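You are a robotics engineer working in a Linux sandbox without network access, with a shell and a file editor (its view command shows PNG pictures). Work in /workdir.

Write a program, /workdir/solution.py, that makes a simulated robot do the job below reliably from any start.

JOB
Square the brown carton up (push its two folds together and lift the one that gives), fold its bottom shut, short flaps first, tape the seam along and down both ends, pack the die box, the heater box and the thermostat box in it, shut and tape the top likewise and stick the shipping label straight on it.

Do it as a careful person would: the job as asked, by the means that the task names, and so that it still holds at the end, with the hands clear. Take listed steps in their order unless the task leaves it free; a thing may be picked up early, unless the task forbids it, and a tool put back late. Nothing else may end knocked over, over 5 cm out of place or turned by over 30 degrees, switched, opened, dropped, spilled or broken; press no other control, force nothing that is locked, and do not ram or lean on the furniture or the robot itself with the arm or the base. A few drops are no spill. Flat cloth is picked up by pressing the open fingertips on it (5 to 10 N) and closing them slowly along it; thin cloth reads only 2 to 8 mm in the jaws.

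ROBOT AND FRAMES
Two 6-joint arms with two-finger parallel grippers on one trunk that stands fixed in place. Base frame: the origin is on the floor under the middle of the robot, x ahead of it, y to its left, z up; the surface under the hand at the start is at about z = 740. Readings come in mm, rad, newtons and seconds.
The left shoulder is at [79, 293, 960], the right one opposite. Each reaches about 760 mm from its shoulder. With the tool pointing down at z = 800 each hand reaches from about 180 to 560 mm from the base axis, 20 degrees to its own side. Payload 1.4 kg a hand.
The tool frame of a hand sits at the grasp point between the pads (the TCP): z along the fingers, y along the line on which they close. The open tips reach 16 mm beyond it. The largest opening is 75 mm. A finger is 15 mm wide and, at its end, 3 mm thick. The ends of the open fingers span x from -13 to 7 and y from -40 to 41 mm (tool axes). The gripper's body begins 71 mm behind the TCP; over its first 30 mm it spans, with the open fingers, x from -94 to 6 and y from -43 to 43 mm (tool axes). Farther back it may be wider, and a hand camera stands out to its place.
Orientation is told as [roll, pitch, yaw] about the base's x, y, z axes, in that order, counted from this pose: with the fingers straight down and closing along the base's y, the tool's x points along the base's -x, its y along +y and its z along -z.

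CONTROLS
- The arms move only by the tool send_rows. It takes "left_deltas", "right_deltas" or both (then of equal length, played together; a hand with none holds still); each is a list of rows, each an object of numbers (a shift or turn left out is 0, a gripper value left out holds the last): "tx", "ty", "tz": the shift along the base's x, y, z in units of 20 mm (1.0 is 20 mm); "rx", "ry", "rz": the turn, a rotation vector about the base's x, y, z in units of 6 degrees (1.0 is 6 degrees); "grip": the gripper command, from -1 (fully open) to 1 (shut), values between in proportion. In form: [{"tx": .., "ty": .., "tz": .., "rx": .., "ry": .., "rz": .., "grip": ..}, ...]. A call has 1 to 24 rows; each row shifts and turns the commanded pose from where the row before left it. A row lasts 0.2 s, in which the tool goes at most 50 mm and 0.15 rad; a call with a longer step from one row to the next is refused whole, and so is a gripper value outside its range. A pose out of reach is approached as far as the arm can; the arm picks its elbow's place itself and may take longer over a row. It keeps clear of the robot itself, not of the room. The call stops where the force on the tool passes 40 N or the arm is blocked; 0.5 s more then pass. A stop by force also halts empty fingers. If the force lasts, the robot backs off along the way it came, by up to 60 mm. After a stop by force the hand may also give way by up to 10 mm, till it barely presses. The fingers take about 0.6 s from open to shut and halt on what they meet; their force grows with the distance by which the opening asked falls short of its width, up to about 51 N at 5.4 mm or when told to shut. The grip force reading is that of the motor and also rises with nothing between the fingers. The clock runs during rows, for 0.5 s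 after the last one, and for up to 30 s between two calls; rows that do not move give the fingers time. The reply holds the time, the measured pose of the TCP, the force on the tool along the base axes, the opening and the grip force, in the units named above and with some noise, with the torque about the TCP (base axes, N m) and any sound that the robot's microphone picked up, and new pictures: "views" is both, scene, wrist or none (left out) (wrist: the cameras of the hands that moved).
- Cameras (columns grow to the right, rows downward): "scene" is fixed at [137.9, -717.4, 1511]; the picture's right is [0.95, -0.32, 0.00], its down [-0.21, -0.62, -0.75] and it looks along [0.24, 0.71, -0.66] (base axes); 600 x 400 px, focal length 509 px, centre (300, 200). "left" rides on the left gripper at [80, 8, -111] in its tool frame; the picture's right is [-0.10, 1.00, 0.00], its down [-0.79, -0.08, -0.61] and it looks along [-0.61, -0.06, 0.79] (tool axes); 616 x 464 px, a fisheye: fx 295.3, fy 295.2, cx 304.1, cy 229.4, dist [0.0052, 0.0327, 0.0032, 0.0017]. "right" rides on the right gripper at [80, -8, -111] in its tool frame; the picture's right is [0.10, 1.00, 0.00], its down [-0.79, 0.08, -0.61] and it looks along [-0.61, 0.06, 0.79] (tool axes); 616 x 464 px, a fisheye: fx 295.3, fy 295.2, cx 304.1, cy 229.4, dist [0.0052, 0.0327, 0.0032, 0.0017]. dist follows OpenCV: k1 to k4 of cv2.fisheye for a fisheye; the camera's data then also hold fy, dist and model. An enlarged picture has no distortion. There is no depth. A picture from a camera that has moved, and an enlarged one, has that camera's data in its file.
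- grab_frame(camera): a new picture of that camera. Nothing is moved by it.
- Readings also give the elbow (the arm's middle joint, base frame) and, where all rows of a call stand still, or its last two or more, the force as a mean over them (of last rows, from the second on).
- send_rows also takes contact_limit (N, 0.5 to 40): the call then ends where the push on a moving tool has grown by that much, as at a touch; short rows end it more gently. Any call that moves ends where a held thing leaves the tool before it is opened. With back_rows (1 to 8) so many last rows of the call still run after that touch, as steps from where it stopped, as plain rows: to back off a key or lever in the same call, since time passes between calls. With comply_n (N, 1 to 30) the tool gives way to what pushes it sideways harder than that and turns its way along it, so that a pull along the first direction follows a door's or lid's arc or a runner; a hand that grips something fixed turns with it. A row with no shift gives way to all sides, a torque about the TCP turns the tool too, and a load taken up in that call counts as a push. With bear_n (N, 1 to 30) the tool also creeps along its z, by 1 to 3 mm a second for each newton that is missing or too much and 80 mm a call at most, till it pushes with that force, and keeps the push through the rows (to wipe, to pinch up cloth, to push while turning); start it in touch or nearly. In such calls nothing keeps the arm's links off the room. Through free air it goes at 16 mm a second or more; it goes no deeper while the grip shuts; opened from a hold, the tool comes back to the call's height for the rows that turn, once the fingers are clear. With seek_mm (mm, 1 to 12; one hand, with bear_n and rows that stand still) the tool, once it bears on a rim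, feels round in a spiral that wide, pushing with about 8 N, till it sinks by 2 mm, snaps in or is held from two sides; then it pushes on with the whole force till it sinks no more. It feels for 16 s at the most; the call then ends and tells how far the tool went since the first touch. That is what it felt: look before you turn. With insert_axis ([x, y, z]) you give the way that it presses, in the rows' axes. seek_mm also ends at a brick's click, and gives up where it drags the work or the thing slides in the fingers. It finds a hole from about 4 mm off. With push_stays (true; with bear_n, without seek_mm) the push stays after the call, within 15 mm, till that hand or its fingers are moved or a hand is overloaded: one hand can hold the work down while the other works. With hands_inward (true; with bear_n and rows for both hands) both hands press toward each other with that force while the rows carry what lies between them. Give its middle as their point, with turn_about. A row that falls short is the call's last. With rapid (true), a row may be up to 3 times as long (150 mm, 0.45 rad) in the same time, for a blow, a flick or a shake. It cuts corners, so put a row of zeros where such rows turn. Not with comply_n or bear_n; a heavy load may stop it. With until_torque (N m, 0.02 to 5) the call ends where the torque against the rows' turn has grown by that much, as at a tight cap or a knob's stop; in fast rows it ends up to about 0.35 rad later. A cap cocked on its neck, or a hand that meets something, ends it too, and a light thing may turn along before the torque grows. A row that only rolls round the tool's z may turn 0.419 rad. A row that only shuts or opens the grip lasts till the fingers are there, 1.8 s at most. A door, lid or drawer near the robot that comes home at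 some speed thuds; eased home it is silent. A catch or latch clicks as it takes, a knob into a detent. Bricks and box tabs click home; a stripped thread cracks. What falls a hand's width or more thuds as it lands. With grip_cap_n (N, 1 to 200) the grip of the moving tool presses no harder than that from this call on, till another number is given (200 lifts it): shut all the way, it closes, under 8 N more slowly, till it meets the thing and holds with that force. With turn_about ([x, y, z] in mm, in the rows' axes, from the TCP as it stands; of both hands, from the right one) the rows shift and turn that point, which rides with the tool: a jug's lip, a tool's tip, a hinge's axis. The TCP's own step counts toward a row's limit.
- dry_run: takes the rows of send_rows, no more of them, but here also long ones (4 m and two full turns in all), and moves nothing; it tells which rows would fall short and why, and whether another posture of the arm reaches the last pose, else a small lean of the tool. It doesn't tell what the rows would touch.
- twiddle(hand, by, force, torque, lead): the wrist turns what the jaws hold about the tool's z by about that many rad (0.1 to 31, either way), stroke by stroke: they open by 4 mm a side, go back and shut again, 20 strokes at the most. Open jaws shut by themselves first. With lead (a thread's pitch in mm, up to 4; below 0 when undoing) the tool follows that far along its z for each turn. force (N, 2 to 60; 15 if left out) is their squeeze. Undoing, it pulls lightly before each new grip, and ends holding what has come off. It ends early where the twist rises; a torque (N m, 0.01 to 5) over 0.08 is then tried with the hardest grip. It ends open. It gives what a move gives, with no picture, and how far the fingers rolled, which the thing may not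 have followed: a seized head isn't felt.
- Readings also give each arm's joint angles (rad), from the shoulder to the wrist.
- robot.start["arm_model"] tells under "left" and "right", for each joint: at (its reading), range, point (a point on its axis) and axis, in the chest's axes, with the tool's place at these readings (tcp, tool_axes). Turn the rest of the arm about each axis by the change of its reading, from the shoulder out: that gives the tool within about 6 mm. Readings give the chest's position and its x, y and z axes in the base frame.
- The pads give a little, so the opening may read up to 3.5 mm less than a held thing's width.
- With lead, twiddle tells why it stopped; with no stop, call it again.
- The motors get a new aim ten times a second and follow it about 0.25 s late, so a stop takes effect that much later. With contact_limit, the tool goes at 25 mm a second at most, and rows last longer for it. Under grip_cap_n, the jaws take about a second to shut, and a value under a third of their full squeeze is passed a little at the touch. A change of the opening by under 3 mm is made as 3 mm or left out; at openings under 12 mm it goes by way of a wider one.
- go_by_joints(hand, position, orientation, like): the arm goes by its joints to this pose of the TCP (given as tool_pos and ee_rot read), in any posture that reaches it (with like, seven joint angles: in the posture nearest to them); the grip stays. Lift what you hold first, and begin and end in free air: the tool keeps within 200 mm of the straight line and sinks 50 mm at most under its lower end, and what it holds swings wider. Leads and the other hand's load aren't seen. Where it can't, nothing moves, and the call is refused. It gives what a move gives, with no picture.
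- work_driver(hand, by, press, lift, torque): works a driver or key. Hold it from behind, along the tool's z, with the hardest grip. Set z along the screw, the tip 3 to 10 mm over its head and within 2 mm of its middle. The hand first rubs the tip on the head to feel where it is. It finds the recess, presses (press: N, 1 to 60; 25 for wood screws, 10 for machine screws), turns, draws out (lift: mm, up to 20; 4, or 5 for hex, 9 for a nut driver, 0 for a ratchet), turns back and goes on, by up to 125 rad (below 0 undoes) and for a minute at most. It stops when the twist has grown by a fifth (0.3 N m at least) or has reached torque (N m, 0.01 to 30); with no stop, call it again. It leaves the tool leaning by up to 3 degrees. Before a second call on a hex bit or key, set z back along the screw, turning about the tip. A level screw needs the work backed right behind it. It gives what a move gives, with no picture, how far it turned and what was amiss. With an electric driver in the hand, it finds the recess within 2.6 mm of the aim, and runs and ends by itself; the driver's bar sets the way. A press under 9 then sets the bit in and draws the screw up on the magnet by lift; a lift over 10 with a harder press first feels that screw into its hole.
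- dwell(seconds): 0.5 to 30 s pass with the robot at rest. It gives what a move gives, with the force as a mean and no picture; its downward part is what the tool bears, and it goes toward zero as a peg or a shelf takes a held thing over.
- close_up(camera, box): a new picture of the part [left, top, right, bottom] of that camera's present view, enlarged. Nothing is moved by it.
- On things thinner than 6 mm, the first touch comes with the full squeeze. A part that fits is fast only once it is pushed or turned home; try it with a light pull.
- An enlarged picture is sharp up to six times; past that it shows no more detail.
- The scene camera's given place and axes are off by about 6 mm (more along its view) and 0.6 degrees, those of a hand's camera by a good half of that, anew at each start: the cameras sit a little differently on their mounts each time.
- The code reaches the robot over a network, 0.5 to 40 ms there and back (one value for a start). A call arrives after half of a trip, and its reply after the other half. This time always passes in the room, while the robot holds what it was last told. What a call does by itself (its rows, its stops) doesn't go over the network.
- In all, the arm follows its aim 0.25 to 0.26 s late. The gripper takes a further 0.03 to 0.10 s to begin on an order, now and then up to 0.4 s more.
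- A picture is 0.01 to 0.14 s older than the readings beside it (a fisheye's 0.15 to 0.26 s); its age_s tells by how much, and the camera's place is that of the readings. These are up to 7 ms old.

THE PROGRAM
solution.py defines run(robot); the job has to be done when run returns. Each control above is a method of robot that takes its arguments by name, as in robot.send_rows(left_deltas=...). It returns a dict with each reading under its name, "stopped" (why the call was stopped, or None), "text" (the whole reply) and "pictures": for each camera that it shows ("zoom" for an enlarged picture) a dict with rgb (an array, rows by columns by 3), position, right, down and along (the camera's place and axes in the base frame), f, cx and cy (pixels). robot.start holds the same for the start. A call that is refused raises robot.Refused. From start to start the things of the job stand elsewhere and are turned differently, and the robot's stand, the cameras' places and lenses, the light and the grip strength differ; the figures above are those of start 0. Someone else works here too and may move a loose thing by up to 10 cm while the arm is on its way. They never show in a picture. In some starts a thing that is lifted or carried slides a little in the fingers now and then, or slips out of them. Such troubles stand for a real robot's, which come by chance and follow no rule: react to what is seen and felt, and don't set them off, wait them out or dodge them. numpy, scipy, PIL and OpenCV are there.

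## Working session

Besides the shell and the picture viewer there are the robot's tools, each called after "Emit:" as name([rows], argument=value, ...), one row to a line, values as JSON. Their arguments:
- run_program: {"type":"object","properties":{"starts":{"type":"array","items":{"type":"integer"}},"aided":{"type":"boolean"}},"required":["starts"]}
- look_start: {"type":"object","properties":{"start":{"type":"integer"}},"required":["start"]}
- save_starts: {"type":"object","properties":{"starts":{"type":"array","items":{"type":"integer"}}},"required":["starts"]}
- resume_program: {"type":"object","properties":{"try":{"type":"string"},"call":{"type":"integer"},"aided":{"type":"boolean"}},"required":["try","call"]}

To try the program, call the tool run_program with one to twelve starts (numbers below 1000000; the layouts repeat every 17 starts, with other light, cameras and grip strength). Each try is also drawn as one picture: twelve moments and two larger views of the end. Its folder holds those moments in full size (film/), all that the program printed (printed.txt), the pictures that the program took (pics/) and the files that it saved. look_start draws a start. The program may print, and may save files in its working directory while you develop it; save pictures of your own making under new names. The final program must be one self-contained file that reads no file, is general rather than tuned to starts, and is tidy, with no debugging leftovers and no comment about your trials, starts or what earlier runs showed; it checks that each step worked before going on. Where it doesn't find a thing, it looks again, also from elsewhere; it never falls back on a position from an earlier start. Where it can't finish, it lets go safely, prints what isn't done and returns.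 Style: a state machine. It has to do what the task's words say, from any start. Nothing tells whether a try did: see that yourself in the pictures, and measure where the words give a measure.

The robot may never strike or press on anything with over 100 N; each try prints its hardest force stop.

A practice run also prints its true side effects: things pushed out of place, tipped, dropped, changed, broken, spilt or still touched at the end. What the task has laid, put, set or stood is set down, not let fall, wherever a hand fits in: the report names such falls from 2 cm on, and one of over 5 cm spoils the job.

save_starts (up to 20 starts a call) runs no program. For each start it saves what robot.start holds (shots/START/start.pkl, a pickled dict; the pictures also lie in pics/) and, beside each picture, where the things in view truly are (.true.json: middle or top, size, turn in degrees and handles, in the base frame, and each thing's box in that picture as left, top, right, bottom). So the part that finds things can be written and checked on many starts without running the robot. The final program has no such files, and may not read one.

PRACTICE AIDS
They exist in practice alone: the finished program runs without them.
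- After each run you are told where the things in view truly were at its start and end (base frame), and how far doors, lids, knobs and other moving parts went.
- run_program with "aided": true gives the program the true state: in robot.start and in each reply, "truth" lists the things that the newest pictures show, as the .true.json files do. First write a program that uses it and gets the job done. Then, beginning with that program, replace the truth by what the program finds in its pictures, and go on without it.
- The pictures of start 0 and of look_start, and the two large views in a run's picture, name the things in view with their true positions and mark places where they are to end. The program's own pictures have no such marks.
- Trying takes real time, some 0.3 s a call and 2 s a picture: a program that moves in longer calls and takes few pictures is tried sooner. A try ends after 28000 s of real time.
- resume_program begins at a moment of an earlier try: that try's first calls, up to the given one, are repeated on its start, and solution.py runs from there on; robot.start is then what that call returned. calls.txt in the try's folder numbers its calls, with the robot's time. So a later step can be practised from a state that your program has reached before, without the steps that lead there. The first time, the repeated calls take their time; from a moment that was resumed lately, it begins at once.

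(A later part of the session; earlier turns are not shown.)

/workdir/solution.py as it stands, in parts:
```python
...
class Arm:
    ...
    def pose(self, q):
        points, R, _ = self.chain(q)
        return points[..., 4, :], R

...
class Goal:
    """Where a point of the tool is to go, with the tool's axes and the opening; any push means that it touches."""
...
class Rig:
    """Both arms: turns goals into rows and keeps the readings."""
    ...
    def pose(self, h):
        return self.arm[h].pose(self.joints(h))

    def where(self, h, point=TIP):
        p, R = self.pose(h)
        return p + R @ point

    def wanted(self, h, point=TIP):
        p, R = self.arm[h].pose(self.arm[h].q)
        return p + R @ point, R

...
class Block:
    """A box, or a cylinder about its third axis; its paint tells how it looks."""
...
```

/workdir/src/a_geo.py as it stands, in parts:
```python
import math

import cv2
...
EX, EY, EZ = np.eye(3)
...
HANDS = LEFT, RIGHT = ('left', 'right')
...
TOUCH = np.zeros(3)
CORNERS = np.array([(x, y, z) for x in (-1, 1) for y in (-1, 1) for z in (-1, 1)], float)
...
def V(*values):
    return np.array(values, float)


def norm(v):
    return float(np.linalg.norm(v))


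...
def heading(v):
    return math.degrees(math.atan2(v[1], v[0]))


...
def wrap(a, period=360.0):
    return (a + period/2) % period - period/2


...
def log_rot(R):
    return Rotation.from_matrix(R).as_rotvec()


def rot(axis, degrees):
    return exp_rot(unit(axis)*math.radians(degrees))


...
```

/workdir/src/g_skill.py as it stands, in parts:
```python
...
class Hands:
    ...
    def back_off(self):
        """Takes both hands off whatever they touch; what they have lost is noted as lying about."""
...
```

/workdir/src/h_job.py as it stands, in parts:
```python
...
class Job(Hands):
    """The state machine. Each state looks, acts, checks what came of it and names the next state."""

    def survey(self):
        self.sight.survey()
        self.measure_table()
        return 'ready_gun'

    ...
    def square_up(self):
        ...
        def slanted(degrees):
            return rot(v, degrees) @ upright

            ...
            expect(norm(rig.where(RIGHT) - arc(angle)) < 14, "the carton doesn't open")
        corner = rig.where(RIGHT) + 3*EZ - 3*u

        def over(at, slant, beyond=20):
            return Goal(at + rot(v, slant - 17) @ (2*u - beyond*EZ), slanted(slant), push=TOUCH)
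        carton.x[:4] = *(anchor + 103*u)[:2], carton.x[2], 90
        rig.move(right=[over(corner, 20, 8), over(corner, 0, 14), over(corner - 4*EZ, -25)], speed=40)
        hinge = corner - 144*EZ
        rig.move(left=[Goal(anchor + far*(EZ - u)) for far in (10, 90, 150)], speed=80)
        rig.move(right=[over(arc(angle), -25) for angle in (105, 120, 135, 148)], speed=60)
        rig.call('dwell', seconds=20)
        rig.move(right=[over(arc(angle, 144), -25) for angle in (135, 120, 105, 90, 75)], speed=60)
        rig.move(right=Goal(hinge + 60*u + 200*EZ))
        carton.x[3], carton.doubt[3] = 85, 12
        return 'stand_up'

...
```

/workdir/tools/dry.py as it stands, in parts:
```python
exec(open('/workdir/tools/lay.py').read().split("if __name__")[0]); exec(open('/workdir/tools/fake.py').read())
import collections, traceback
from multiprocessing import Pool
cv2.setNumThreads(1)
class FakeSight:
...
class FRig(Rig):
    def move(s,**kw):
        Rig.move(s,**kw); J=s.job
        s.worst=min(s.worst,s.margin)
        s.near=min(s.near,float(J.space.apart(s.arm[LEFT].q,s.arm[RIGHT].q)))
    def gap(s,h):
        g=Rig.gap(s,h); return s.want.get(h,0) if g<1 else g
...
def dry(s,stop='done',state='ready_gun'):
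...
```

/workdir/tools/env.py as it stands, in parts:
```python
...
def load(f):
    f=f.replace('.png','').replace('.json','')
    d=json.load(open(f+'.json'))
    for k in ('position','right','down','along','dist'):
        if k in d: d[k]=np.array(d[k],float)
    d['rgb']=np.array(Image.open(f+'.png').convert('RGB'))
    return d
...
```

View /tmp/m.png

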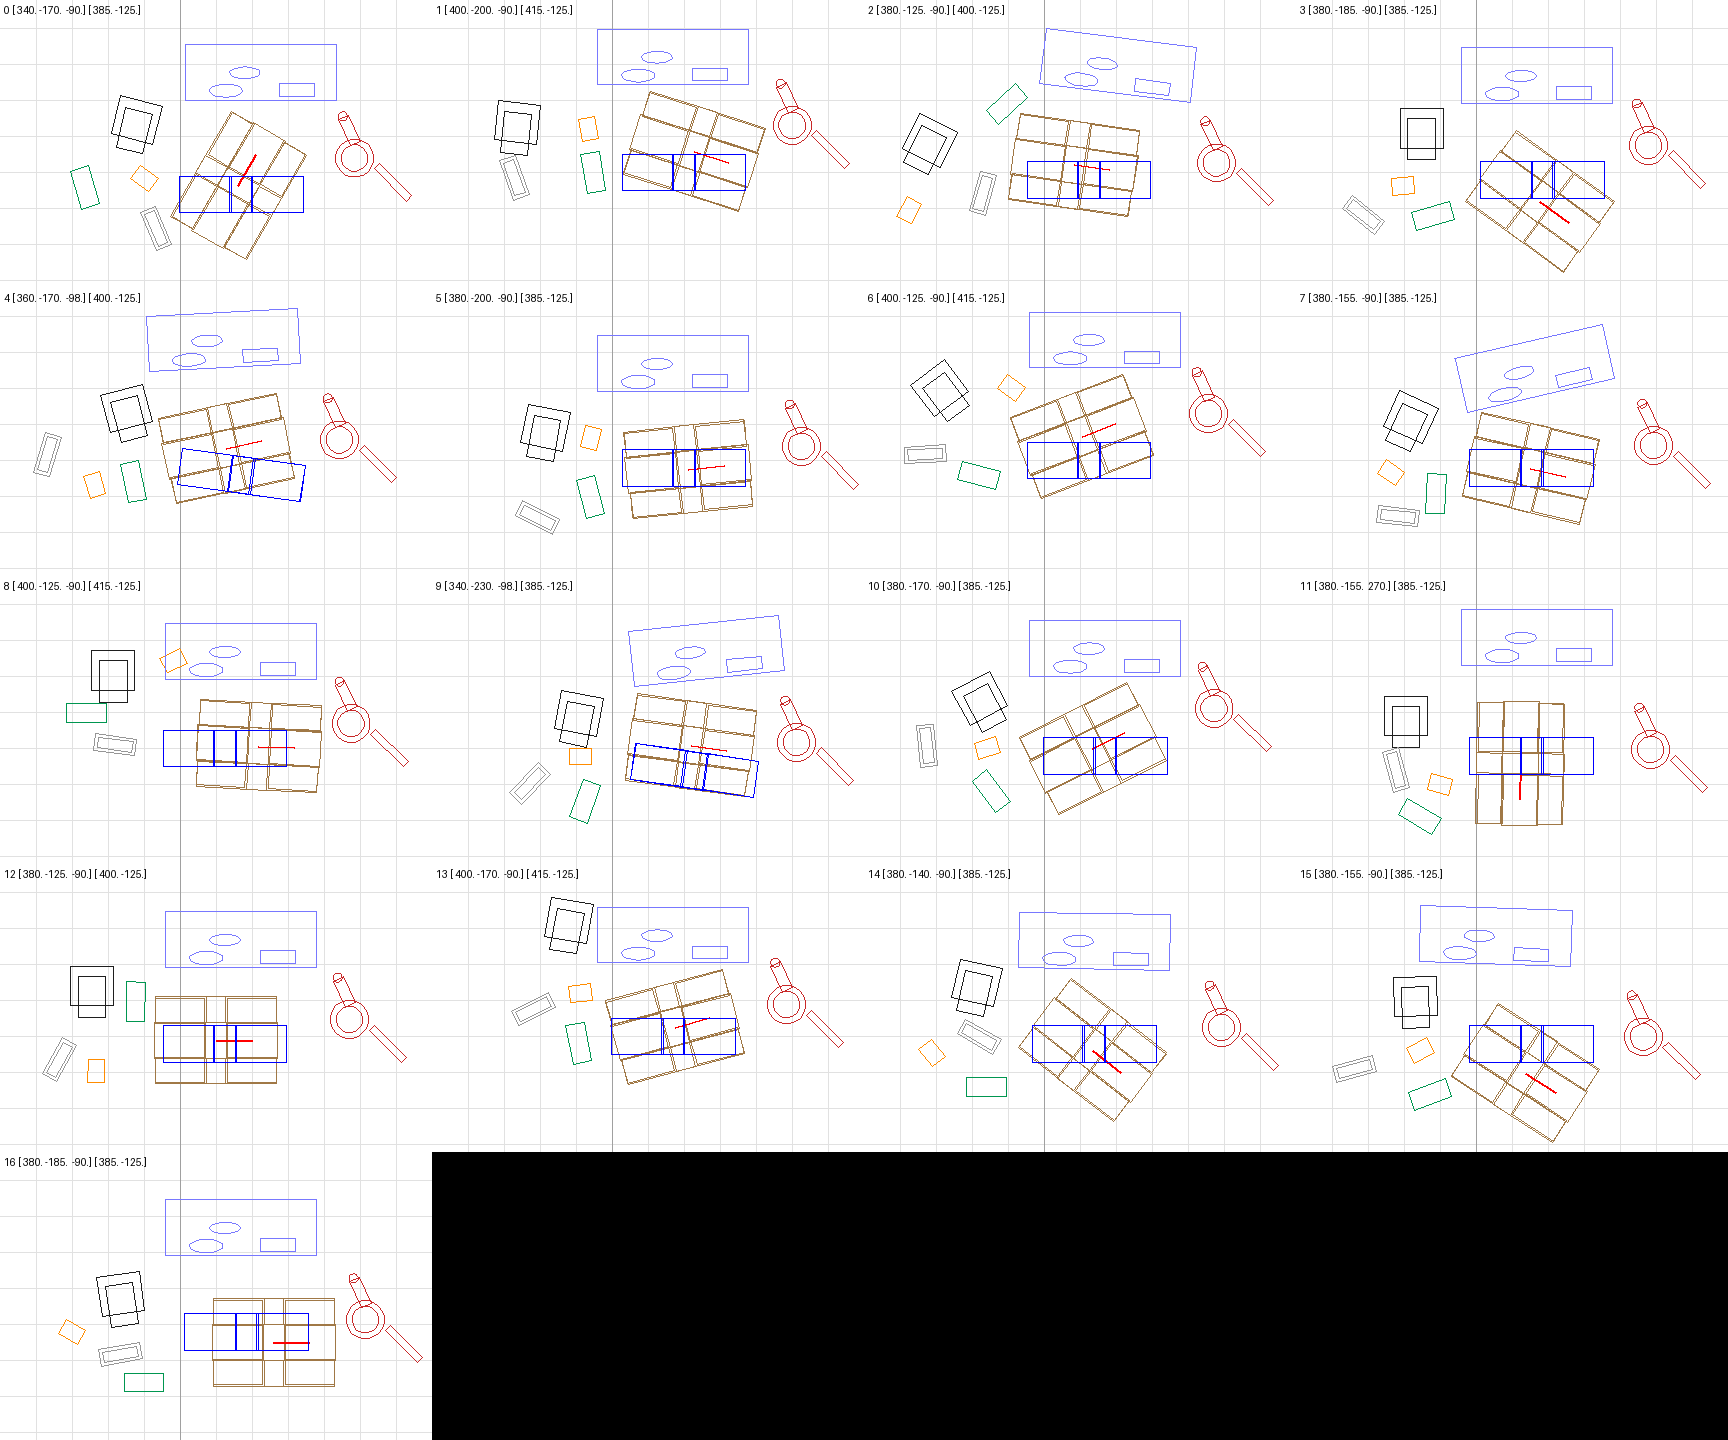

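```bash
cd /workdir; python3 - <<'EOF'
p='src/h_job.py'; s=open(p).read()
s=s.replace("""            return Goal(at + rot(v, slant - 17) @ (2*u - beyond*EZ), slanted(slant), push=TOUCH)
""","""            return Goal(at + rot(v, slant - 17) @ (2*u - beyond*EZ), slanted(slant) @ rot(EY, 0.6*slant - 12), push=TOUCH)
""")
s=s.replace("rig.move(left=[Goal(anchor + far*(EZ - u)) for far in (10, 90, 150)], speed=80)",
 "rig.move(left=[Goal(anchor + 12*(EZ - u), push=TOUCH), Goal(anchor + 110*EZ - 90*u), Goal(anchor + 170*EZ - 200*u, slanted(-28))], speed=100)")
s=s.replace("rig.move(right=Goal(hinge + 60*u + 200*EZ))","rig.move(right=Goal(hinge + 70*u + 185*EZ))")
open(p,'w').write(s)
p='tools/dry.py'; s=open(p).read()
s=s.replace("        s.worst=min(s.worst,s.margin)\n","        s.worst=min(s.worst,s.margin)\n        if s.margin<4: J.note+=f' <{list(kw)[0][0]}{traceback.extract_stack()[-2].name}:{traceback.extract_stack()[-2].lineno} {s.margin:.0f}>'\n")
open(p,'w').write(s)
EOF
cat > src/z_run.py <<'EOF'
def run(robot):
    Job(Rig(robot)).run()
EOF
cat > src/dev.py <<'EOF'
np.set_printoptions(precision=1, suppress=True, linewidth=200)
import pickle, base64, time, zlib, io, traceback, collections
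NAMES={'tape gun':'red tape gun','label feeder':'shipping label'}
RESUME=None; STOP='done'; LOG=[]
def log(*a):
    LOG.append(' '.join(str(x) for x in a)); open('log.txt','w').write('\n'.join(LOG)+'\n')
def caller(skip=()):
    return '<'.join(f'{f.name}:{f.lineno}' for f in traceback.extract_stack()[:-2][::-1] if f.name not in ('go','move','<lambda>','call','send','run','travel','approach','glances')+skip and 'solution' in f.filename)[:60]
class DevRig(Rig):
    def __init__(s, robot):
        s.T = {}; s.newest = {}; s.n = 0; s.pics=3
        s.note(robot.start); Rig.__init__(s, robot)
    def note(s, r):
        if r.get('truth') and r.get('pictures'):
            s.newest = {t['name'].replace('brown carton ', ''): t for t in r['truth']}; s.T.update(s.newest)
    def call(s, name, **kw):
        s.n += 1
        r = Rig.call(s, name, **kw); s.note(r)
        extra = [l for l in r['text'].split('\n') if l and not l.startswith(('left_','right_','clock','chest','left joints','right joints','truth','stops so far'))]
        if extra and name=='send_rows': log(f'[{s.n}] TEXT', extra)
        if r.get('pictures'): log(f'[{s.n}] pic', kw.get('camera'), s.truth())
        return r
    def truth(s):
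        o=[]
        for n,t in s.newest.items():
            if n=='brown carton': o.append(f"C{t['centre']}y{t['yaw']:.0f}t{t['tilt']}".replace('.0','').replace(' ',''))
            elif 'now' in t and (abs(t['now'])>2) and n not in ('back wall','right wall'): o.append(''.join(w[0] if w!='back' else 'k' for w in n.split()[:2])+f"={t['now']:.0f}")
        return ' '.join(sorted(o))
    def move(s, **kw):
        try: Rig.move(s, **kw)
        finally:
            o = f"[{s.n}] t{s.now['clock']:.0f} {caller()}"+(f' MARGIN{s.margin:.0f}' if s.margin<2 else '')
            for h in HANDS:
                if kw.get(h):
                    g=kw[h][-1] if isinstance(kw[h],list) else kw[h]
                    p, R = s.pose(h); pc, Rc = s.wanted(h,g.point)
                    o += f" | {h[0]} {s.where(h,g.point).round()} e{s.where(h,g.point)-pc} r{np.degrees(norm(log_rot(R@Rc.T))):.0f} F{V(*s.now[h+'_contact_force']).round()} g{s.gap(h):.0f}"
            log(o.replace('. ',' ').replace('.]',']').replace('  ',' ').replace('  ',' '))
def true_state(T,name,thing):
    if name=='carton':
        if 'left wall' in T and 'right wall' in T:
            a,b=V(*T['left wall']['centre']),V(*T['right wall']['centre']); return V(*((a+b)/2)[:2],heading(b-a))
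        if 'back wall' in T and 'brown carton' in T:
            a,b=V(*T['back wall']['centre']),V(*T['brown carton']['centre']); return V(*((a+b)/2)[:2],T['brown carton']['yaw'])
    elif NAMES.get(name,name) in T:
        k=T[NAMES.get(name,name)]; return V(*k['centre'][:2],k['yaw'])
class DevSight(Sight):
    def err(s,name):
        t=s.things[name]; y=true_state(s.rig.newest,name,t)
        return f'{name} x={t.x.round()} err='+('?' if y is None else f'{V(*(t.x[:2]-y[:2]),wrap(t.x[2]-y[2],t.period))}')
    def locate(s,name,*a,**k):
        d=Sight0.locate(s,name,*a,**k); log('   LOCATE',s.err(name),f'moved {d:.0f}'); return d
    def recheck(s,name,*a,**k):
        f=Sight0.recheck(s,name,*a,**k); log('   RECHECK',s.err(name),f'm{f.match:.2f} s{f.sight:.2f} n{f.matched:.0f}'); return f
Sight0=Sight; Sight=DevSight
class Pk(pickle.Pickler):
    def persistent_id(s,o):
        if isinstance(o,type) and globals().get(o.__name__) is o and o.__module__==Pk.__module__: return o.__name__
        if o is ROBOT: return 'ROBOT'
        if o is Block.RING: return 'RING'
        if o is CORNERS: return 'CORNERS'
        if isinstance(o,np.ndarray) and o.size>20000: return 'NONE'
class Up(pickle.Unpickler):
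    def persistent_load(s,n): return Block.RING if n=='RING' else None if n=='NONE' else globals()[n]
def patch(job): pass
def run(robot):
    global ROBOT; ROBOT=robot
    if RESUME:
        job,state=Up(io.BytesIO(zlib.decompress(base64.b64decode(RESUME)))).load()
        job.sight.wide.grey=np.zeros((400,600)); patch(job)
    else:
        job=Job(DevRig(robot)); state='survey'
    step=job.step; trail=[]
    def logged(state):
        del job.step
        f=io.BytesIO(); Pk(f).dump((job,state)); open(f'ck_{job.rig.n:04d}_{state}.pkl','wb').write(zlib.compress(f.getvalue())); job.step=logged
        log(f'=== {state} call {job.rig.n} t{job.rig.now["clock"]:.0f}')
        if state==STOP: return 'done'
        try: return step(state)
        except Trouble as why:
            log('TROUBLE',why,[f'{f.name}:{f.lineno}' for f in traceback.extract_tb(why.__traceback__)][2:]); raise
    job.step=logged
    try: job.run(state)
    finally: print(f'calls {job.rig.n} t {job.rig.now["clock"]:.0f}')
EOF
python3 - <<'EOF'
p='/workdir/src/h_job.py'; s=open(p).read()
s=s.replace('''    def survey(self):
''','''    TRIES = 4

    def __init__(self, rig):
        super().__init__(rig)
        self.failures = collections.Counter()

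    def step(self, state):
        return getattr(self, state)()

    def run(self, state='survey'):
        while state != 'done':
            try:
                state = self.step(state)
            except Trouble as why:
                print(f"{state.replace('_', ' ')}: {why}")
                self.failures[state] += 1
                self.back_off()
                if self.failures[state] >= self.TRIES:
                    return

    def survey(self):
''')
open(p,'w').write(s)
p='/workdir/src/a_geo.py'; s=open(p).read()
s=s.replace("import math\n","import collections\nimport math\n",1)
open(p,'w').write(s)
EOF
cat > mk.sh <<'EOF'
#!/bin/bash
# ./mk.sh [dev|final] ; CK=glob STOP=state X=extra.py
cd /workdir
cat src/[a-y]_*.py > solution.py
if [ "$1" = final ]; then cat src/z_run.py >> solution.py; else
cat src/dev.py >> solution.py
[ -n "$X" ] && cat $X >> solution.py
[ -n "$STOP" ] && echo "STOP='$STOP'" >> solution.py
if [ -n "$CK" ]; then f=$(ls $CK); echo "RESUME = '$(base64 -w0 $f)'" >> solution.py; echo $f; fi
fi
python3 -m py_compile solution.py
EOF
OMP_NUM_THREADS=1 timeout 550 python3 tools/dry.py | cut -d';' -f2- | sed 's/make_room[^;]*;//g'; ./mk.sh
```

```text
  square_up m29; stand_up m24; t=119
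  square_up m25; stand_up m23; t=103
  square_up m23; stand_up m24; t=102
   square_up m26; stand_up m24; t=119
  square_up m18; stand_up m26; t=104
   square_up m27; stand_up m24; t=120
   square_up m21; stand_up m23; t=123
  square_up m26; stand_up m24; t=103
   square_up m21; stand_up m23; t=123
  square_up m25; stand_up m24; t=103
  square_up m27; stand_up m24; t=104
   square_up m26; stand_up m24; t=137
  square_up m23; stand_up m24; t=103
  square_up m25; stand_up m23; t=102
    square_up m24; stand_up m24; t=133
  square_up m21; stand_up m24; t=104
    square_up m29; stand_up m24; t=138
```

Emit:
run_program(starts=[7,3,11,4], aided=true)

```text
start 7: the program ran to its end; ended at 184 s after 109 calls; force stops 0; side effects: sc carton front bottom is still touched; picture: runs/061_start7/film.png
truly, at the start (base frame, mm): brown carton middle [395.0, -84.0, 742.0], turned -103.0 degrees; die box middle [309.0, 111.0, 760.0], turned -2.0 degrees; brown carton inside top [351.0, -74.0, 813.0], turned -103.0 degrees; heater box middle [246.0, 216.0, 758.0], turned -96.0 degrees; thermostat box middle [367.0, 236.0, 759.0], turned -125.0 degrees; shipping label middle [493.0, 194.0, 815.0], turned -114.0 degrees; label feeder middle [517.0, 184.0, 777.0], turned -114.0 degrees; brown carton left bottom flap middle [321.0, -36.0, 748.0], turned to 0.0 degrees (shut 90.0, open 0.0); brown carton front bottom flap middle [310.0, -65.0, 742.0], turned to 0.0 degrees (shut 90.0, open 0.0); brown carton left wall middle [401.0, -55.0, 748.0], turned to 2.0 degrees (shut 90.0, open 0.0); brown carton back bottom flap middle [280.0, -201.0, 751.0], turned to 0.0 degrees (shut 90.0, open 0.0); brown carton back wall middle [364.0, -220.0, 751.0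], turned to 178.0 degrees (shut 90.0, open 0.0); brown carton left top flap middle [482.0, -73.0, 748.0], turned to 0.0 degrees (shut 90.0, open 0.0); brown carton front top flap middle [479.0, -103.0, 742.0], turned to 0.0 degrees (shut 90.0, open 0.0); brown carton back top flap middle [448.0, -239.0, 751.0], turned to 0.0 degrees (shut 90.0, open 0.0); leaflet middle [675.0, -159.0, 873.0], turned -77.0 degrees
truly, at the end (base frame, mm): brown carton middle [398.0, 45.0, 861.0], turned -93.0 degrees; die box middle [308.0, 111.0, 760.0], turned -2.0 degrees; brown carton inside top [470.0, 41.0, 906.0], turned -93.0 degrees; heater box middle [246.0, 216.0, 758.0], turned -96.0 degrees; thermostat box middle [367.0, 236.0, 759.0], turned -125.0 degrees; shipping label middle [493.0, 195.0, 815.0], turned -114.0 degrees; brown carton front bottom flap middle [400.0, 45.0, 948.0], turned to 2.6 degrees (shut 90.0, open 0.0); brown carton right bottom flap middle [461.0, -76.0, 944.0], turned to 1.4 degrees (shut 90.0, open 0.0); brown carton left bottom flap middle [473.0, 126.0, 944.0], turned to 0.1 degrees (shut 90.0, open 0.0); brown carton right wall middle [461.0, -77.0, 861.0], turned to 75.8 degrees (shut 90.0, open 0.0); brown carton back bottom flap middle [536.0, 3.0, 948.0], turned to 0.0 degrees (shut 90.0, open 0.0); brown carton left wall middle [473.0, 126.0, 861.0], turned to 75.8 degrees (shut 90.0, open 0.0); brown carton front top flap middle [399.0, 45.0, 775.0], turned to 1.0 degrees (shut 90.0, open 0.0); brown carton back wall middle [536.0, 3.0, 861.0], turned to 104.2 degrees (shut 90.0, open 0.0); brown carton right top flap middle [461.0, -77.0, 779.0], turned to -0.0 degrees (shut 90.0, open 0.0); brown carton left top flap middle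 [473.0, 126.0, 779.0], turned to 0.8 degrees (shut 90.0, open 0.0)
truly, parts that move: brown carton left bottom flap turns from 90 (shut) to 0 (open) degrees: 0 at the start, 0 to 0.1 on the way, 0.1 at the end; brown carton front bottom flap turns from 90 (shut) to 0 (open) degrees: 0 at the start, -1.6 to 3.1 on the way, 2.6 at the end; brown carton left wall turns from 90 (shut) to 0 (open) degrees: 2 at the start, 2 to 135 on the way, 75.8 at the end; brown carton back bottom flap turns from 90 (shut) to 0 (open) degrees: 0 at the start, 0 to 0 on the way, 0 at the end; brown carton back wall turns from 90 (shut) to 0 (open) degrees: 178 at the start, 45 to 178 on the way, 104.2 at the end; brown carton left top flap turns from 90 (shut) to 0 (open) degrees: 0 at the start, 0 to 0.8 on the way, 0.8 at the end; brown carton front top flap turns from 90 (shut) to 0 (open) degrees: 0 at the start, 0 to 1.4 on the way, 1 at the end; brown carton back top flap turns from 90 (shut) to 0 (open) degrees: 0 at the start, 0 to 1.1 on the way, 1.1 at the end
stand up: the carton isn't between the fingers
stand up: can't find the carton
stand up: can't find the carton
stand up: can't find the carton
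calls 109 t 184

start 3: the program ran to its end; ended at 107 s after 71 calls; force stops 0; side effects: none; picture: runs/061_start3/film.png
truly, at the start (base frame, mm): brown carton middle [361.0, -120.0, 742.0], turned -126.0 degrees; die box middle [385.0, 81.0, 760.0], turned -60.0 degrees; brown carton inside top [324.0, -94.0, 813.0], turned -126.0 degrees; heater box middle [283.0, 313.0, 758.0], turned -129.0 degrees; thermostat box middle [363.0, 203.0, 759.0], turned -85.0 degrees; shipping label middle [493.0, 151.0, 815.0], turned -90.0 degrees; brown carton left bottom flap middle [311.0, -48.0, 748.0], turned to 0.0 degrees (shut 90.0, open 0.0); brown carton left wall middle [378.0, -96.0, 748.0], turned to 2.0 degrees (shut 90.0, open 0.0); brown carton front bottom flap middle [290.0, -70.0, 742.0], turned to 0.0 degrees (shut 90.0, open 0.0); brown carton back wall middle [279.0, -234.0, 751.0], turned to 178.0 degrees (shut 90.0, open 0.0); brown carton back bottom flap middle [209.0, -184.0, 751.0], turned to 0.0 degrees (shut 90.0, open 0.0); brown carton left top flap middle [445.0, -144.0, 748.0], turned to 0.0 degrees (shut 90.0, open 0.0); label feeder middle [519.0, 151.0, 777.0], turned -90.0 degrees; brown carton front top flap middle [431.0, -171.0, 742.0], turned to 0.0 degrees (shut 90.0, open 0.0); brown carton back top flap middle [349.0, -284.0, 751.0], turned to 0.0 degrees (shut 90.0, open 0.0); red tape gun middle [440.0, -452.0, 769.0], turned -2.0 degrees
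truly, at the end (base frame, mm): brown carton middle [361.0, -120.0, 742.0], turned -126.0 degrees; die box middle [263.0, 138.0, 760.0], turned -90.0 degrees; brown carton inside top [324.0, -94.0, 813.0], turned -126.0 degrees; heater box middle [283.0, 313.0, 758.0], turned -129.0 degrees; shipping label middle [493.0, 151.0, 815.0], turned -90.0 degrees; brown carton left wall middle [378.0, -96.0, 748.0], turned to 2.0 degrees (shut 90.0, open 0.0); brown carton left bottom flap middle [311.0, -48.0, 748.0], turned to 0.0 degrees (shut 90.0, open 0.0); brown carton right wall middle [262.0, -259.0, 744.0], turned to 2.0 degrees (shut 90.0, open 0.0); brown carton front bottom flap middle [290.0, -70.0, 742.0], turned to 0.0 degrees (shut 90.0, open 0.0); brown carton left top flap middle [445.0, -144.0, 748.0], turned to 0.0 degrees (shut 90.0, open 0.0); brown carton back wall middle [279.0, -234.0, 751.0], turned to 178.0 degrees (shut 90.0, open 0.0); brown carton back top flap middle [349.0, -284.0, 751.0], turned to 0.0 degrees (shut 90.0, open 0.0); brown carton front top flap middle [431.0, -171.0, 742.0], turned to 0.0 degrees (shut 90.0, open 0.0); brown carton back bottom flap middle [209.0, -184.0, 751.0], turned to 0.0 degrees (shut 90.0, open 0.0); label feeder middle [519.0, 151.0, 777.0], turned -90.0 degrees; red tape gun middle [436.0, -509.0, 769.0], turned 46.0 degrees
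truly, parts that move: brown carton left bottom flap turns from 90 (shut) to 0 (open) degrees: 0 at the start, 0 to 0 on the way, 0 at the end; brown carton left wall turns from 90 (shut) to 0 (open) degrees: 2 at the start, 2 to 2 on the way, 2 at the end; brown carton front bottom flap turns from 90 (shut) to 0 (open) degrees: 0 at the start, 0 to 0 on the way, 0 at the end; brown carton back wall turns from 90 (shut) to 0 (open) degrees: 178 at the start, 178 to 178 on the way, 178 at the end; brown carton back bottom flap turns from 90 (shut) to 0 (open) degrees: 0 at the start, 0 to 0 on the way, 0 at the end; brown carton left top flap turns from 90 (shut) to 0 (open) degrees: 0 at the start, 0 to 0 on the way, 0 at the end; brown carton front top flap turns from 90 (shut) to 0 (open) degrees: 0 at the start, 0 to 0 on the way, 0 at the end; brown carton back top flap turns from 90 (shut) to 0 (open) degrees: 0 at the start, 0 to 0 on the way, 0 at the end
square up: the left and right hand was stopped: out of reach
square up: the left and right hand was stopped: out of reach
square up: the right hand was stopped: out of reach
square up: the left and right hand was stopped: out of reach
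calls 71 t 107

start 11: the program ran to its end; ended at 295 s after 80 calls; force stops 0; side effects: none; picture: runs/061_start11/film.png
truly, at the start (base frame, mm): die box middle [212.0, 156.0, 760.0], turned -121.0 degrees; brown carton inside top [430.0, -81.0, 813.0], turned 179.0 degrees; heater box middle [341.0, 222.0, 758.0], turned -165.0 degrees; thermostat box middle [443.0, 64.0, 759.0], turned -47.0 degrees; shipping label middle [460.0, 195.0, 815.0], turned -90.0 degrees; brown carton back wall middle [289.0, -122.0, 751.0], turned to 178.0 degrees (shut 90.0, open 0.0); brown carton back bottom flap middle [291.0, -36.0, 751.0], turned to 0.0 degrees (shut 90.0, open 0.0); label feeder middle [486.0, 195.0, 777.0], turned -90.0 degrees; brown carton back top flap middle [287.0, -208.0, 751.0], turned to 0.0 degrees (shut 90.0, open 0.0); brown carton left wall middle [459.0, -126.0, 748.0], turned to 2.0 degrees (shut 90.0, open 0.0); brown carton front bottom flap middle [431.0, -39.0, 742.0], turned to 0.0 degrees (shut 90.0, open 0.0); brown carton front top flap middle [427.0, -212.0, 742.0], turned to 0.0 degrees (shut 90.0, open 0.0); brown carton left bottom flap middle [461.0, -44.0, 748.0], turned to 0.0 degrees (shut 90.0, open 0.0); brown carton left top flap middle [457.0, -209.0, 748.0], turned to 0.0 degrees (shut 90.0, open 0.0); red tape gun middle [364.0, -466.0, 769.0], turned 10.0 degrees; leaflet middle [729.0, -170.0, 873.0], turned -90.0 degrees
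truly, at the end (base frame, mm): die box middle [212.0, 156.0, 760.0], turned -121.0 degrees; brown carton inside top [430.0, -81.0, 813.0], turned 179.0 degrees; heater box middle [341.0, 222.0, 758.0], turned -165.0 degrees; thermostat box middle [443.0, 64.0, 759.0], turned -47.0 degrees; shipping label middle [460.0, 195.0, 815.0], turned -90.0 degrees; red tape gun middle [364.0, -466.0, 769.0], turned 10.0 degrees; brown carton back bottom flap middle [291.0, -36.0, 751.0], turned to 0.0 degrees (shut 90.0, open 0.0); label feeder middle [486.0, 195.0, 777.0], turned -90.0 degrees; brown carton front bottom flap middle [431.0, -39.0, 742.0], turned to 0.0 degrees (shut 90.0, open 0.0); brown carton back wall middle [289.0, -122.0, 751.0], turned to 178.0 degrees (shut 90.0, open 0.0); brown carton left bottom flap middle [461.0, -44.0, 748.0], turned to 0.0 degrees (shut 90.0, open 0.0); brown carton left wall middle [459.0, -126.0, 748.0], turned to 2.0 degrees (shut 90.0, open 0.0); brown carton back top flap middle [287.0, -208.0, 751.0], turned to 0.0 degrees (shut 90.0, open 0.0); brown carton right top flap middle [257.0, -204.0, 744.0], turned to -0.0 degrees (shut 90.0, open 0.0); brown carton front top flap middle [427.0, -212.0, 742.0], turned to 0.0 degrees (shut 90.0, open 0.0); brown carton left top flap middle [457.0, -209.0, 748.0], turned to 0.0 degrees (shut 90.0, open 0.0)
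truly, parts that move: brown carton back wall turns from 90 (shut) to 0 (open) degrees: 178 at the start, 178 to 178 on the way, 178 at the end; brown carton back bottom flap turns from 90 (shut) to 0 (open) degrees: 0 at the start, 0 to 0 on the way, 0 at the end; brown carton back top flap turns from 90 (shut) to 0 (open) degrees: 0 at the start, 0 to 0 on the way, 0 at the end; brown carton left wall turns from 90 (shut) to 0 (open) degrees: 2 at the start, 2 to 2 on the way, 2 at the end; brown carton front bottom flap turns from 90 (shut) to 0 (open) degrees: 0 at the start, 0 to 0 on the way, 0 at the end; brown carton front top flap turns from 90 (shut) to 0 (open) degrees: 0 at the start, 0 to 0 on the way, 0 at the end; brown carton left bottom flap turns from 90 (shut) to 0 (open) degrees: 0 at the start, 0 to 0 on the way, 0 at the end; brown carton left top flap turns from 90 (shut) to 0 (open) degrees: 0 at the start, 0 to 0 on the way, 0 at the end
survey: can't find the die box
survey: can't find the die box
survey: can't find the die box
survey: can't find the die box
calls 80 t 289

start 4: the program ran to its end; ended at 184 s after 108 calls; force stops 0; side effects: none; picture: runs/061_start4/film.png
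truly, at the start (base frame, mm): brown carton middle [420.0, -60.0, 742.0], turned -78.0 degrees; die box middle [342.0, 129.0, 760.0], turned -169.0 degrees; brown carton inside top [377.0, -69.0, 813.0], turned -78.0 degrees; heater box middle [417.0, 368.0, 758.0], turned -17.0 degrees; thermostat box middle [333.0, 237.0, 759.0], turned 17.0 degrees; shipping label middle [516.0, 141.0, 815.0], turned -75.0 degrees; brown carton left bottom flap middle [334.0, -48.0, 748.0], turned to 0.0 degrees (shut 90.0, open 0.0); brown carton front bottom flap middle [336.0, -78.0, 742.0], turned to 0.0 degrees (shut 90.0, open 0.0); label feeder middle [541.0, 148.0, 777.0], turned -75.0 degrees; brown carton left wall middle [414.0, -31.0, 748.0], turned to 2.0 degrees (shut 90.0, open 0.0); brown carton back bottom flap middle [364.0, -215.0, 751.0], turned to 0.0 degrees (shut 90.0, open 0.0); brown carton left top flap middle [495.0, -14.0, 748.0], turned to 0.0 degrees (shut 90.0, open 0.0); brown carton back wall middle [449.0, -197.0, 751.0], turned to 178.0 degrees (shut 90.0, open 0.0); brown carton front top flap middle [505.0, -43.0, 742.0], turned to 0.0 degrees (shut 90.0, open 0.0); brown carton back top flap middle [533.0, -180.0, 751.0], turned to 0.0 degrees (shut 90.0, open 0.0); red tape gun middle [432.0, -400.0, 769.0], turned 32.0 degrees
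truly, at the end (base frame, mm): brown carton middle [385.0, -129.0, 881.0], turned -112.0 degrees; die box middle [342.0, 129.0, 760.0], turned -169.0 degrees; heater box middle [417.0, 368.0, 758.0], turned -17.0 degrees; thermostat box middle [333.0, 237.0, 759.0], turned 17.0 degrees; shipping label middle [516.0, 141.0, 815.0], turned -75.0 degrees; brown carton front bottom flap middle [465.0, -161.0, 881.0], turned to 0.4 degrees (shut 90.0, open 0.0); brown carton left wall middle [416.0, -51.0, 811.0], turned to 75.3 degrees (shut 90.0, open 0.0); brown carton front top flap middle [305.0, -97.0, 881.0], turned to 0.3 degrees (shut 90.0, open 0.0); brown carton right wall middle [341.0, -240.0, 812.0], turned to 75.3 degrees (shut 90.0, open 0.0); brown carton right bottom flap middle [418.0, -270.0, 812.0], turned to 1.3 degrees (shut 90.0, open 0.0); brown carton left bottom flap middle [492.0, -82.0, 811.0], turned to 1.4 degrees (shut 90.0, open 0.0); brown carton left top flap middle [339.0, -21.0, 811.0], turned to -0.0 degrees (shut 90.0, open 0.0); brown carton right top flap middle [264.0, -210.0, 812.0], turned to 0.0 degrees (shut 90.0, open 0.0); brown carton back wall middle [372.0, -162.0, 742.0], turned to 104.7 degrees (shut 90.0, open 0.0); brown carton back bottom flap middle [452.0, -194.0, 742.0], turned to 1.0 degrees (shut 90.0, open 0.0); brown carton back top flap middle [292.0, -130.0, 742.0], turned to 1.0 degrees (shut 90.0, open 0.0)
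truly, parts that move: brown carton left bottom flap turns from 90 (shut) to 0 (open) degrees: 0 at the start, 0 to 1.4 on the way, 1.4 at the end; brown carton front bottom flap turns from 90 (shut) to 0 (open) degrees: 0 at the start, 0 to 0.4 on the way, 0.4 at the end; brown carton left wall turns from 90 (shut) to 0 (open) degrees: 2 at the start, 2 to 135 on the way, 75.3 at the end; brown carton back bottom flap turns from 90 (shut) to 0 (open) degrees: 0 at the start, 0 to 1.2 on the way, 1 at the end; brown carton left top flap turns from 90 (shut) to 0 (open) degrees: 0 at the start, 0 to 0 on the way, -0 at the end; brown carton back wall turns from 90 (shut) to 0 (open) degrees: 178 at the start, 45 to 178 on the way, 104.7 at the end; brown carton front top flap turns from 90 (shut) to 0 (open) degrees: 0 at the start, 0 to 0.3 on the way, 0.3 at the end; brown carton back top flap turns from 90 (shut) to 0 (open) degrees: 0 at the start, 0 to 1 on the way, 1 at the end
stand up: the carton isn't between the fingers
stand up: the carton isn't between the fingers
stand up: no room for the right hand
stand up: the carton isn't between the fingers
calls 108 t 184
```

```bash
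cd /workdir; sed -n '/=== ready_gun/,$p' runs/061_start7/log.txt | cut -c1-210 | head -90; echo; sed -n '/=== square_up/,$p' runs/061_start3/log.txt | cut -c1-330 | head -12
```

```text
=== ready_gun call 14 t23
[15] pic scene C[395,-84,742]y-103t0
   LOCATE tape gun x=[ 384. -501.   12.] err=[-1.9 -0.3  0.5] moved 1
[16] t35 take:1211<move_gun:1350<ready_gun:1358<step:1300<logged:1569 | r [ 323 -534 821] e[0.3 0.3 2 ] r0 F[-3 2 -1] g52
[17] pic right C[395,-84,742]y-103t0
   RECHECK tape gun x=[ 380. -505.   13.] err=[-5.6 -4.   1.4] m0.83 s0.78 n100
[19] t37 take:1213<move_gun:1350<ready_gun:1358<step:1300<logged:1569 | r [ 322 -539 793] e[-0.1 -0.3 -1.8] r0 F[-0 -1 -0] g52
[19] t37 take:1213<move_gun:1350<ready_gun:1358<step:1300<logged:1569 | r [ 322 -539 793] e[-0.1 -0.3 -1.8] r0 F[-0 -1 -0] g52
[20] t39 take:1214<move_gun:1350<ready_gun:1358<step:1300<logged:1569 | r [ 325 -539 765] e[ 0.6 -1.3 0.4] r1 F[-1 0 1] g52
[21] t41 take:1215<move_gun:1350<ready_gun:1358<step:1300<logged:1569 | r [ 327 -539 749] e[ 0.9 -1.1 0.1] r1 F[-1 -1 6] g22
[22] t42 take:1226<move_gun:1350<ready_gun:1358<step:1300<logged:1569 | r [ 320 -534 782] e[-5 4.1 -7.7] r2 F[ 0 0 -6] g22
[23] t45 move_gun:1352<ready_gun:1358<step:1300<logged:1569 | r [ 368 -577 792] e[-0.4 -3 2.2] r1 F[-2 2 -5] g22
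[24] t46 put:1239<move_gun:1353<ready_gun:1358<step:1300<logged:1569 | r [ 368 -574 776] e[-0.2 -0.5 -1.3] r1 F[ 0 -1 -3] g22
[25] t47 put:1240<move_gun:1353<ready_gun:1358<step:1300<logged:1569 | r [ 370 -573 766] e[1.7 1.3 2.5] r1 F[-1 -1 -2] g22
[26] t48 let_go:1232<put:1242<move_gun:1353<ready_gun:1358<step:1300< | r [ 373 -570 749] e[3.4 2.9 1.7] r1 F[-1 0 0] g52
[27] t50 put:1243<move_gun:1353<ready_gun:1358<step:1300<logged:1569 | r [ 368 -576 836] e[4.3 2.6 0.8] r1 F[ 0 -0 -2] g52
=== make_room call 27 t50
=== square_up call 27 t50
[28] pic scene C[395,-84,742]y-103t0
   LOCATE carton x=[ 377. -153. -102.    2.    0.    0.    0.    0.] err=[-1.6 -0.1  0.3] moved 3
[29] t53 clamp:1121<shift_carton:1185<square_up:1430<step:1300<logged | l [420 32 812] e[2.1 0.7 1.9] r1 F[-4 3 0] g0
[30] t56 clamp:1121<shift_carton:1185<square_up:1430<step:1300<logged | r [ 340 -334 814] e[2.7 1.8 3.9] r1 F[ 2 -1 -0] g0
[31] pic left C[395,-84,742]y-103t0
[32] pic right C[395,-84,742]y-103t0
   RECHECK carton x=[ 377. -153. -103.    2.    0.    0.    0.    0.] err=[-2.  -0.8 -0.2] m1.00 s0.34 n240
[33] t58 clamp:1123<shift_carton:1185<square_up:1430<step:1300<logged | l [416 25 765] e[-0.2 -0.1 -0.4] r0 F[ 0 -0 1] g0 | r [ 337 -331 764] e[-0.9 -0.9 -1.4] r1 F[ 1 -1 2] g0
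[34] t59 clamp:1125<shift_carton:1185<square_up:1430<step:1300<logged | l [415 26 741] e[-1 0.8 7.5] r0 F[-1 2 7] g0 | r [ 335 -329 741] e[-3.4 1.4 6.9] r1 F[-2 -1 11] g0
[35] t60 clamp:1127<shift_carton:1185<square_up:1430<step:1300<logged | l [415 16 743] e[1.7 5.1 1.5] r1 F[-3 3 1] g0 | r [ 340 -319 742] e[-1.7 -3.6 0.7] r1 F[-1 -2 -0] g0
[36] t62 clamp:1128<shift_carton:1185<square_up:1430<step:1300<logged | l [415 13 744] e[ 0.8 -2.3 2.5] r0 F[ 2 3 -0] g0 | r [ 340 -319 742] e[-0.5 1.8 1 ] r0 F[-1 -4 -1] g0
[37] t63 clamp:1131<shift_carton:1185<square_up:1430<step:1300<logged | l [400 15 745] e[-0.3 -2.1 -6.1] r1 F[ 5 4 -1] g0 | r [ 357 -321 751] e[0.3 3.1 0.4] r1 F[-3 -5 0] g0
[38] t64 clamp:1131<shift_carton:1185<square_up:1430<step:1300<logged | l [378 15 750] e[-1.6 -2.1 -1.8] r0 F[ 3 4 -1] g0 | r [ 379 -323 751] e[-1.1 3.5 0.3] r1 F[-2 -4 0] g0
[39] t65 clamp:1131<shift_carton:1185<square_up:1430<step:1300<logged | l [379 15 747] e[-0.6 -2.2 5.5] r0 F[0 6 1] g0 | r [ 382 -324 742] e[2.5 3.1 0.7] r1 F[-0 -6 2] g0
[40] t67 clamp:1135<shift_carton:1185<square_up:1430<step:1300<logged | l [383 25 743] e[ 2.8 -1.5 -1 ] r0 F[ 3 -2 -1] g0 | r [ 379 -335 744] e[-0.7 2.1 0.4] r1 F[-2 2 -1] g0
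[41] t68 clamp:1136<shift_carton:1185<square_up:1430<step:1300<logged | l [381 32 810] e[ 0.6 -0.7 -1.9] r0 F[-1 0 -1] g0 | r [ 381 -341 812] e[1.5 2 1.1] r0 F[ 0 1 -2] g0
[42] pic scene C[383,-83,742]y-89t0
   LOCATE carton x=[ 381. -153.  -89.    2.    0.    0.    0.    0.] err=[-2.4  0.1  0.1] moved 5
[43] t70 square_up:1441<step:1300<logged:1569 | l [379 30 810] e[0.5 1.3 0.1] r0 F[ 1 -0 1] g0 | r [ 384 -341 810] e[-0.6 -1.7 -0 ] r0 F[-3 2 -1] g0
[44] pic left C[383,-83,742]y-89t0
[45] pic right C[383,-83,742]y-89t0
   RECHECK carton x=[ 378. -155.  -89.    2.    0.    0.    0.    0.] err=[-5.3 -1.1 -0.2] m1.00 s0.57 n238
[47] t72 square_up:1443<step:1300<logged:1569 | l [375 26 762] e[-0.6 -1.4 0.3] r1 F[1 0 1] g0
[47] t72 square_up:1443<step:1300<logged:1569 | l [375 26 762] e[-0.6 -1.4 0.3] r1 F[1 0 1] g0 | r [ 382 -340 762] e[1.2 0.1 0 ] r0 F[0 1 1] g0
[48] t74 square_up:1444<step:1300<logged:1569 | l [373 29 741] e[-2.4 1.5 8.1] r1 F[-2 3 9] g0 | r [ 380 -340 739] e[-1.3 0.4 6.4] r0 F[ 1 -0 7] g0
[50] t76 square_up:1450<step:1300<logged:1569 | r [ 379 -337 750] e[0 0.2 0.1] r0 F[ 0 -0 -2] g0
[50] t76 square_up:1450<step:1300<logged:1569 | l [373 30 741] e[-0 1.3 -0.3] r1 F[ 3 -2 5] g0 | r [ 379 -337 750] e[0 0.2 0.1] r0 F[ 0 -0 -2] g0
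[51] t79 square_up:1451<step:1300<logged:1569 | r [ 384 -311 748] e[ 5.7 -12.2 -1.5] r2 F[ 2 -6 -1] g0
[52] t81 square_up:1454<step:1300<logged:1569 | l [372 27 742] e[-0.6 -1.4 1.4] r0 F[ 2 11 6] g0 | r [ 385 -307 750] e[1.3 4 2.3] r1 F[ -1 -12 1] g0
[53] t82 square_up:1463<step:1300<logged:1569 | l [372 28 743] e[-0.5 -1.2 1.5] r0 F[ 2 12 5] g0 | r [ 386 -306 765] e[1.6 4.5 1.9] r1 F[ 0 -14 -1] g0
[54] t83 square_up:1463<step:1300<logged:1569 | l [372 28 743] e[-0.5 -1.1 1.6] r0 F[ 2 12 6] g0 | r [ 385 -302 783] e[1.3 5.1 3.2] r1 F[ 1 -14 1] g0
[55] t84 square_up:1463<step:1300<logged:1569 | l [372 29 742] e[-0.7 0.1 1.3] r0 F[2 6 5] g0 | r [ 385 -293 807] e[1.3 5.2 4.5] r2 F[ -0 -11 2] g0
[56] t86 square_up:1463<step:1300<logged:1569 | l [373 32 741] e[-0.1 2.7 -0.2] r1 F[ 3 -1 5] g0 | r [ 385 -281 832] e[ 1.8 -2.6 -1.4] r1 F[ 1 -5 -1] g0
[57] t87 square_up:1463<step:1300<logged:1569 | l [373 32 741] e[-0.2 2.8 -0.2] r1 F[ 3 -2 4] g0 | r [ 383 -256 856] e[ 0.1 -4.8 -2.4] r1 F[ 2 -4 -0] g0
[58] t89 square_up:1463<step:1300<logged:1569 | l [373 32 741] e[-0.2 2.8 -0.2] r1 F[ 3 -2 4] g0 | r [ 384 -222 874] e[ 2 -2.8 -0.4] r1 F[ 3 -3 1] g0
[59] t90 square_up:1463<step:1300<logged:1569 | l [373 32 741] e[-0.2 2.7 -0.2] r1 F[ 2 -2 6] g0 | r [ 383 -184 884] e[1.1 0.1 1.3] r0 F[ 2 -3 2] g0
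[60] t92 square_up:1463<step:1300<logged:1569 | l [373 32 740] e[-0.3 3.5 -0.8] r1 F[-0 2 9] g0 | r [ 382 -146 883] e[1.2 1.5 2.2] r1 F[ 3 -2 0] g0
[61] t95 square_up:1471<step:1300<logged:1569 | r [ 387 -157 884] e[ 4.4 0 15.7] r2 F[-3 0 9] g0
[62] t99 square_up:1473<step:1300<logged:1569 | l [369 229 910] e[-0.5 -0.9 -0.9] r1 F[-0 -1 -2] g0
[63] t102 square_up:1474<step:1300<logged:1569 | r [386 -71 845] e[ 5.1 -32.3 41.7] r10 F[-5 -6 12] g0
[65] t128 square_up:1476<step:1300<logged:1569 | r [ 398 -194 884] e[14.2 0.3 16.4] r4 F[1 1 6] g0
[66] t129 square_up:1477<step:1300<logged:1569 | r [ 386 -211 930] e[1.9 1.3 2.3] r1 F[ 1 0 -1] g0
=== stand_up call 66 t129
[67] t131 make_way:622<locate:1039<locate:1542<stand_up:1484<step:1300 | r [ 373 -286 1228] e[-3.9 1.2 4.9] r1 F[ 0 0 -2] g0
[68] pic scene C[391,-71,742]y-86t0 lw=82
   LOCATE carton x=[389. -86. -86.  86.   0.   0.   0.   0.] err=[-2.7 -5.9  0.4] moved 31
[69] t135 clamp:1121<hang_carton:1196<stand_up:1485<step:1300<logged:1 | l [339 41 916] e[2.1 0.8 1.7] r1 F[ 2 -2 1] g0 | r [ 356 -220 908] e[-1.1 -0.6 -5.6] r2 F[-0 1 2] g0
[70] pic left C[391,-71,742]y-86t0 lw=82
[71] pic right C[391,-71,742]y-86t0 lw=82
   RECHECK carton x=[391. -84. -85.  82.   0.   0.   0.   0.] err=[-0.8 -3.2  0.2] m0.91 s0.72 n251
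[73] t137 clamp:1123<hang_carton:1196<stand_up:1485<step:1300<logged:1 | l [341 32 814] e[ 3.4 -2 0.7] r1 F[-2 2 1] g0 | r [ 360 -213 814] e[3.4 0.1 0.4] r0 F[-3 0 1] g0
[74] t138 clamp:1123<hang_carton:1196<stand_up:1485<step:1300<logged:1 | l [338 34 814] e[ 0.1 0.1 -0.2] r0 F[-2 1 -0] g0 | r [ 358 -213 815] e[1.8 0.1 0.9] r0 F[ 2 -1 -1] g0
[74] t138 clamp:1123<hang_carton:1196<stand_up:1485<step:1300<logged:1 | l [338 34 814] e[ 0.1 0.1 -0.2] r0 F[-2 1 -0] g0 | r [ 358 -213 815] e[1.8 0.1 0.9] r0 F[ 2 -1 -1] g0
[75] t140 clamp:1127<hang_carton:1196<stand_up:1485<step:1300<logged:1 | l [341 15 813] e[ 1.8 4 -1 ] r1 F[-2 3 0] g0 | r [ 360 -194 817] e[ 5.1 -3.7 3.3] r1 F[ 3 -2 -1] g0
[76] t141 clamp:1128<hang_carton:1196<stand_up:1485<step:1300<logged:1 | l [341 13 817] e[ 2 -3.3 3.6] r1 F[ 0 3 -1] g0 | r [ 356 -193 818] e[1 1.9 4.2] r1 F[ 3 -4 -2] g0
[77] t144 clamp:1131<hang_carton:1196<stand_up:1485<step:1300<logged:1 | l [379 -26 932] e[ 2 -6.4 2.6] r2 F[-4 7 -1] g0 | r [ 393 -225 933] e[-0.4 5.7 3.6] r2 F[ 0 -4 -1] g0
TROUBLE the carton isn't between the fingers ['stand_up:1485', 'hang_carton:1196', 'clamp:1132', 'check:1119', 'expect:25']
=== stand_up call 77 t144
[78] pic scene C[330,-111,857]y-80t62 lw=69
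[79] t147 make_way:622<locate:1039<locate:1542<stand_up:1484<step:1300 | l [ 588 56 1087] e[ 3.3 -23 20.4] r5 F[-1 0 -1] g0
[80] pic scene C[350,-79,861]y-93t90 lw=76
[81] t149 peek:1014<locate:1039<locate:1542<stand_up:1484<step:1300<lo | r [341 -91 976] e[-6.4 21.1 18.5] r7 F[-2 -1 -1] g0
[82] pic right C[368,16,861]y-104t90 lw=76
[83] pic right C[368,16,861]y-104t90 lw=76
[84] t153 peek:1014<locate:1039<locate:1542<stand_up:1484<step:1300<lo | l [321 -2 917] e[ 7.3 -7.7 5.2] r2 F[ 2 -1 1] g0
[85] pic left C[329,31,847]y-90t62 lw=77
[86] t156 peek:1014<locate:1039<locate:1542<stand_up:1484<step:1300<lo | l [362 8 926] e[-3.8 -3.6 -5.9] r1 F[-4 1 -1] g0
[87] pic left C[360,31,858]y-90t77 lw=77
[88] pic scene C[360,31,858]y-90t77 lw=77
TROUBLE can't find the carton ['stand_up:1484', 'locate:1542', 'locate:1043']
=== stand_up call 88 t156
[89] t159 make_way:622<locate:1039<locate:1542<stand_up:1484<step:1300 | l [ 482 169 1151] e[-5.4 22.5 -9.2] r3 F[ 0 0 -2] g0 | r [ 376 -323 1220] e[ 0.1 -21 -0.9] r8 F[-1 2 -2] g0

=== square_up call 43 t74
[44] pic scene C[361,-120,742]y-126t0
   LOCATE carton x=[ 318. -174. -126.    2.    0.    0.    0.    0.] err=? moved 4
[45] t78 clamp:1121<shift_carton:1185<square_up:1430<step:1300<logged | l [427 -20 815] e[-0.4 1 4.5] r0 F[-4 2 -0] g0 | r [ 212 -327 812] e[ 2.4 -0.2 2.4] r1 F[ 0 -1 -0] g0
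[46] pic left C[361,-120,742]y-126t0
[47] pic right C[361,-120,742]y-126t0
   RECHECK carton x=[ 318. -172. -126.    2.    0.    0.    0.    0.] err=[-2.1  5.9 -0.5] m0.98 s0.33 n223
[49] t80 clamp:1123<shift_carton:1185<square_up:1430<step:1300<logged | r [ 215 -323 766] e[ 2.2 -0.9 1.4] r1 F[ 1 -1 -0] g0
[49] t80 clamp:1123<shift_carton:1185<square_up:1430<step:1300<logged | l [423 -24 764] e[-0.9 1.1 -0.7] r0 F[-0 0 0] g0 | r [ 215 -323 766] e[ 2.2 -0.9 1.4] r1 F[ 1 -1 -0] g0
[50] TEXT ["right hand out of reach, approached as far as the arm can: row 4 (row 4: the arm would meet the robot's body; short by 6.0 mm and 0.0 rad)"]
[50] t82 clamp:1125<shift_carton:1185<square_up:1430<step:1300<logged | l [424 -27 742] e[0 0 0] r0 F[-1 2 9] g0 | r [ 209 -321 744] e[0 0 0] r0 F[ 1 -2 7] g0
TROUBLE the left and right hand was stopped: out of reach ['square_up:1430', 'shift_carton:1185', 'clamp:1125', 'go:1116', 'move:1520', 'move:342', 'send:376']
```

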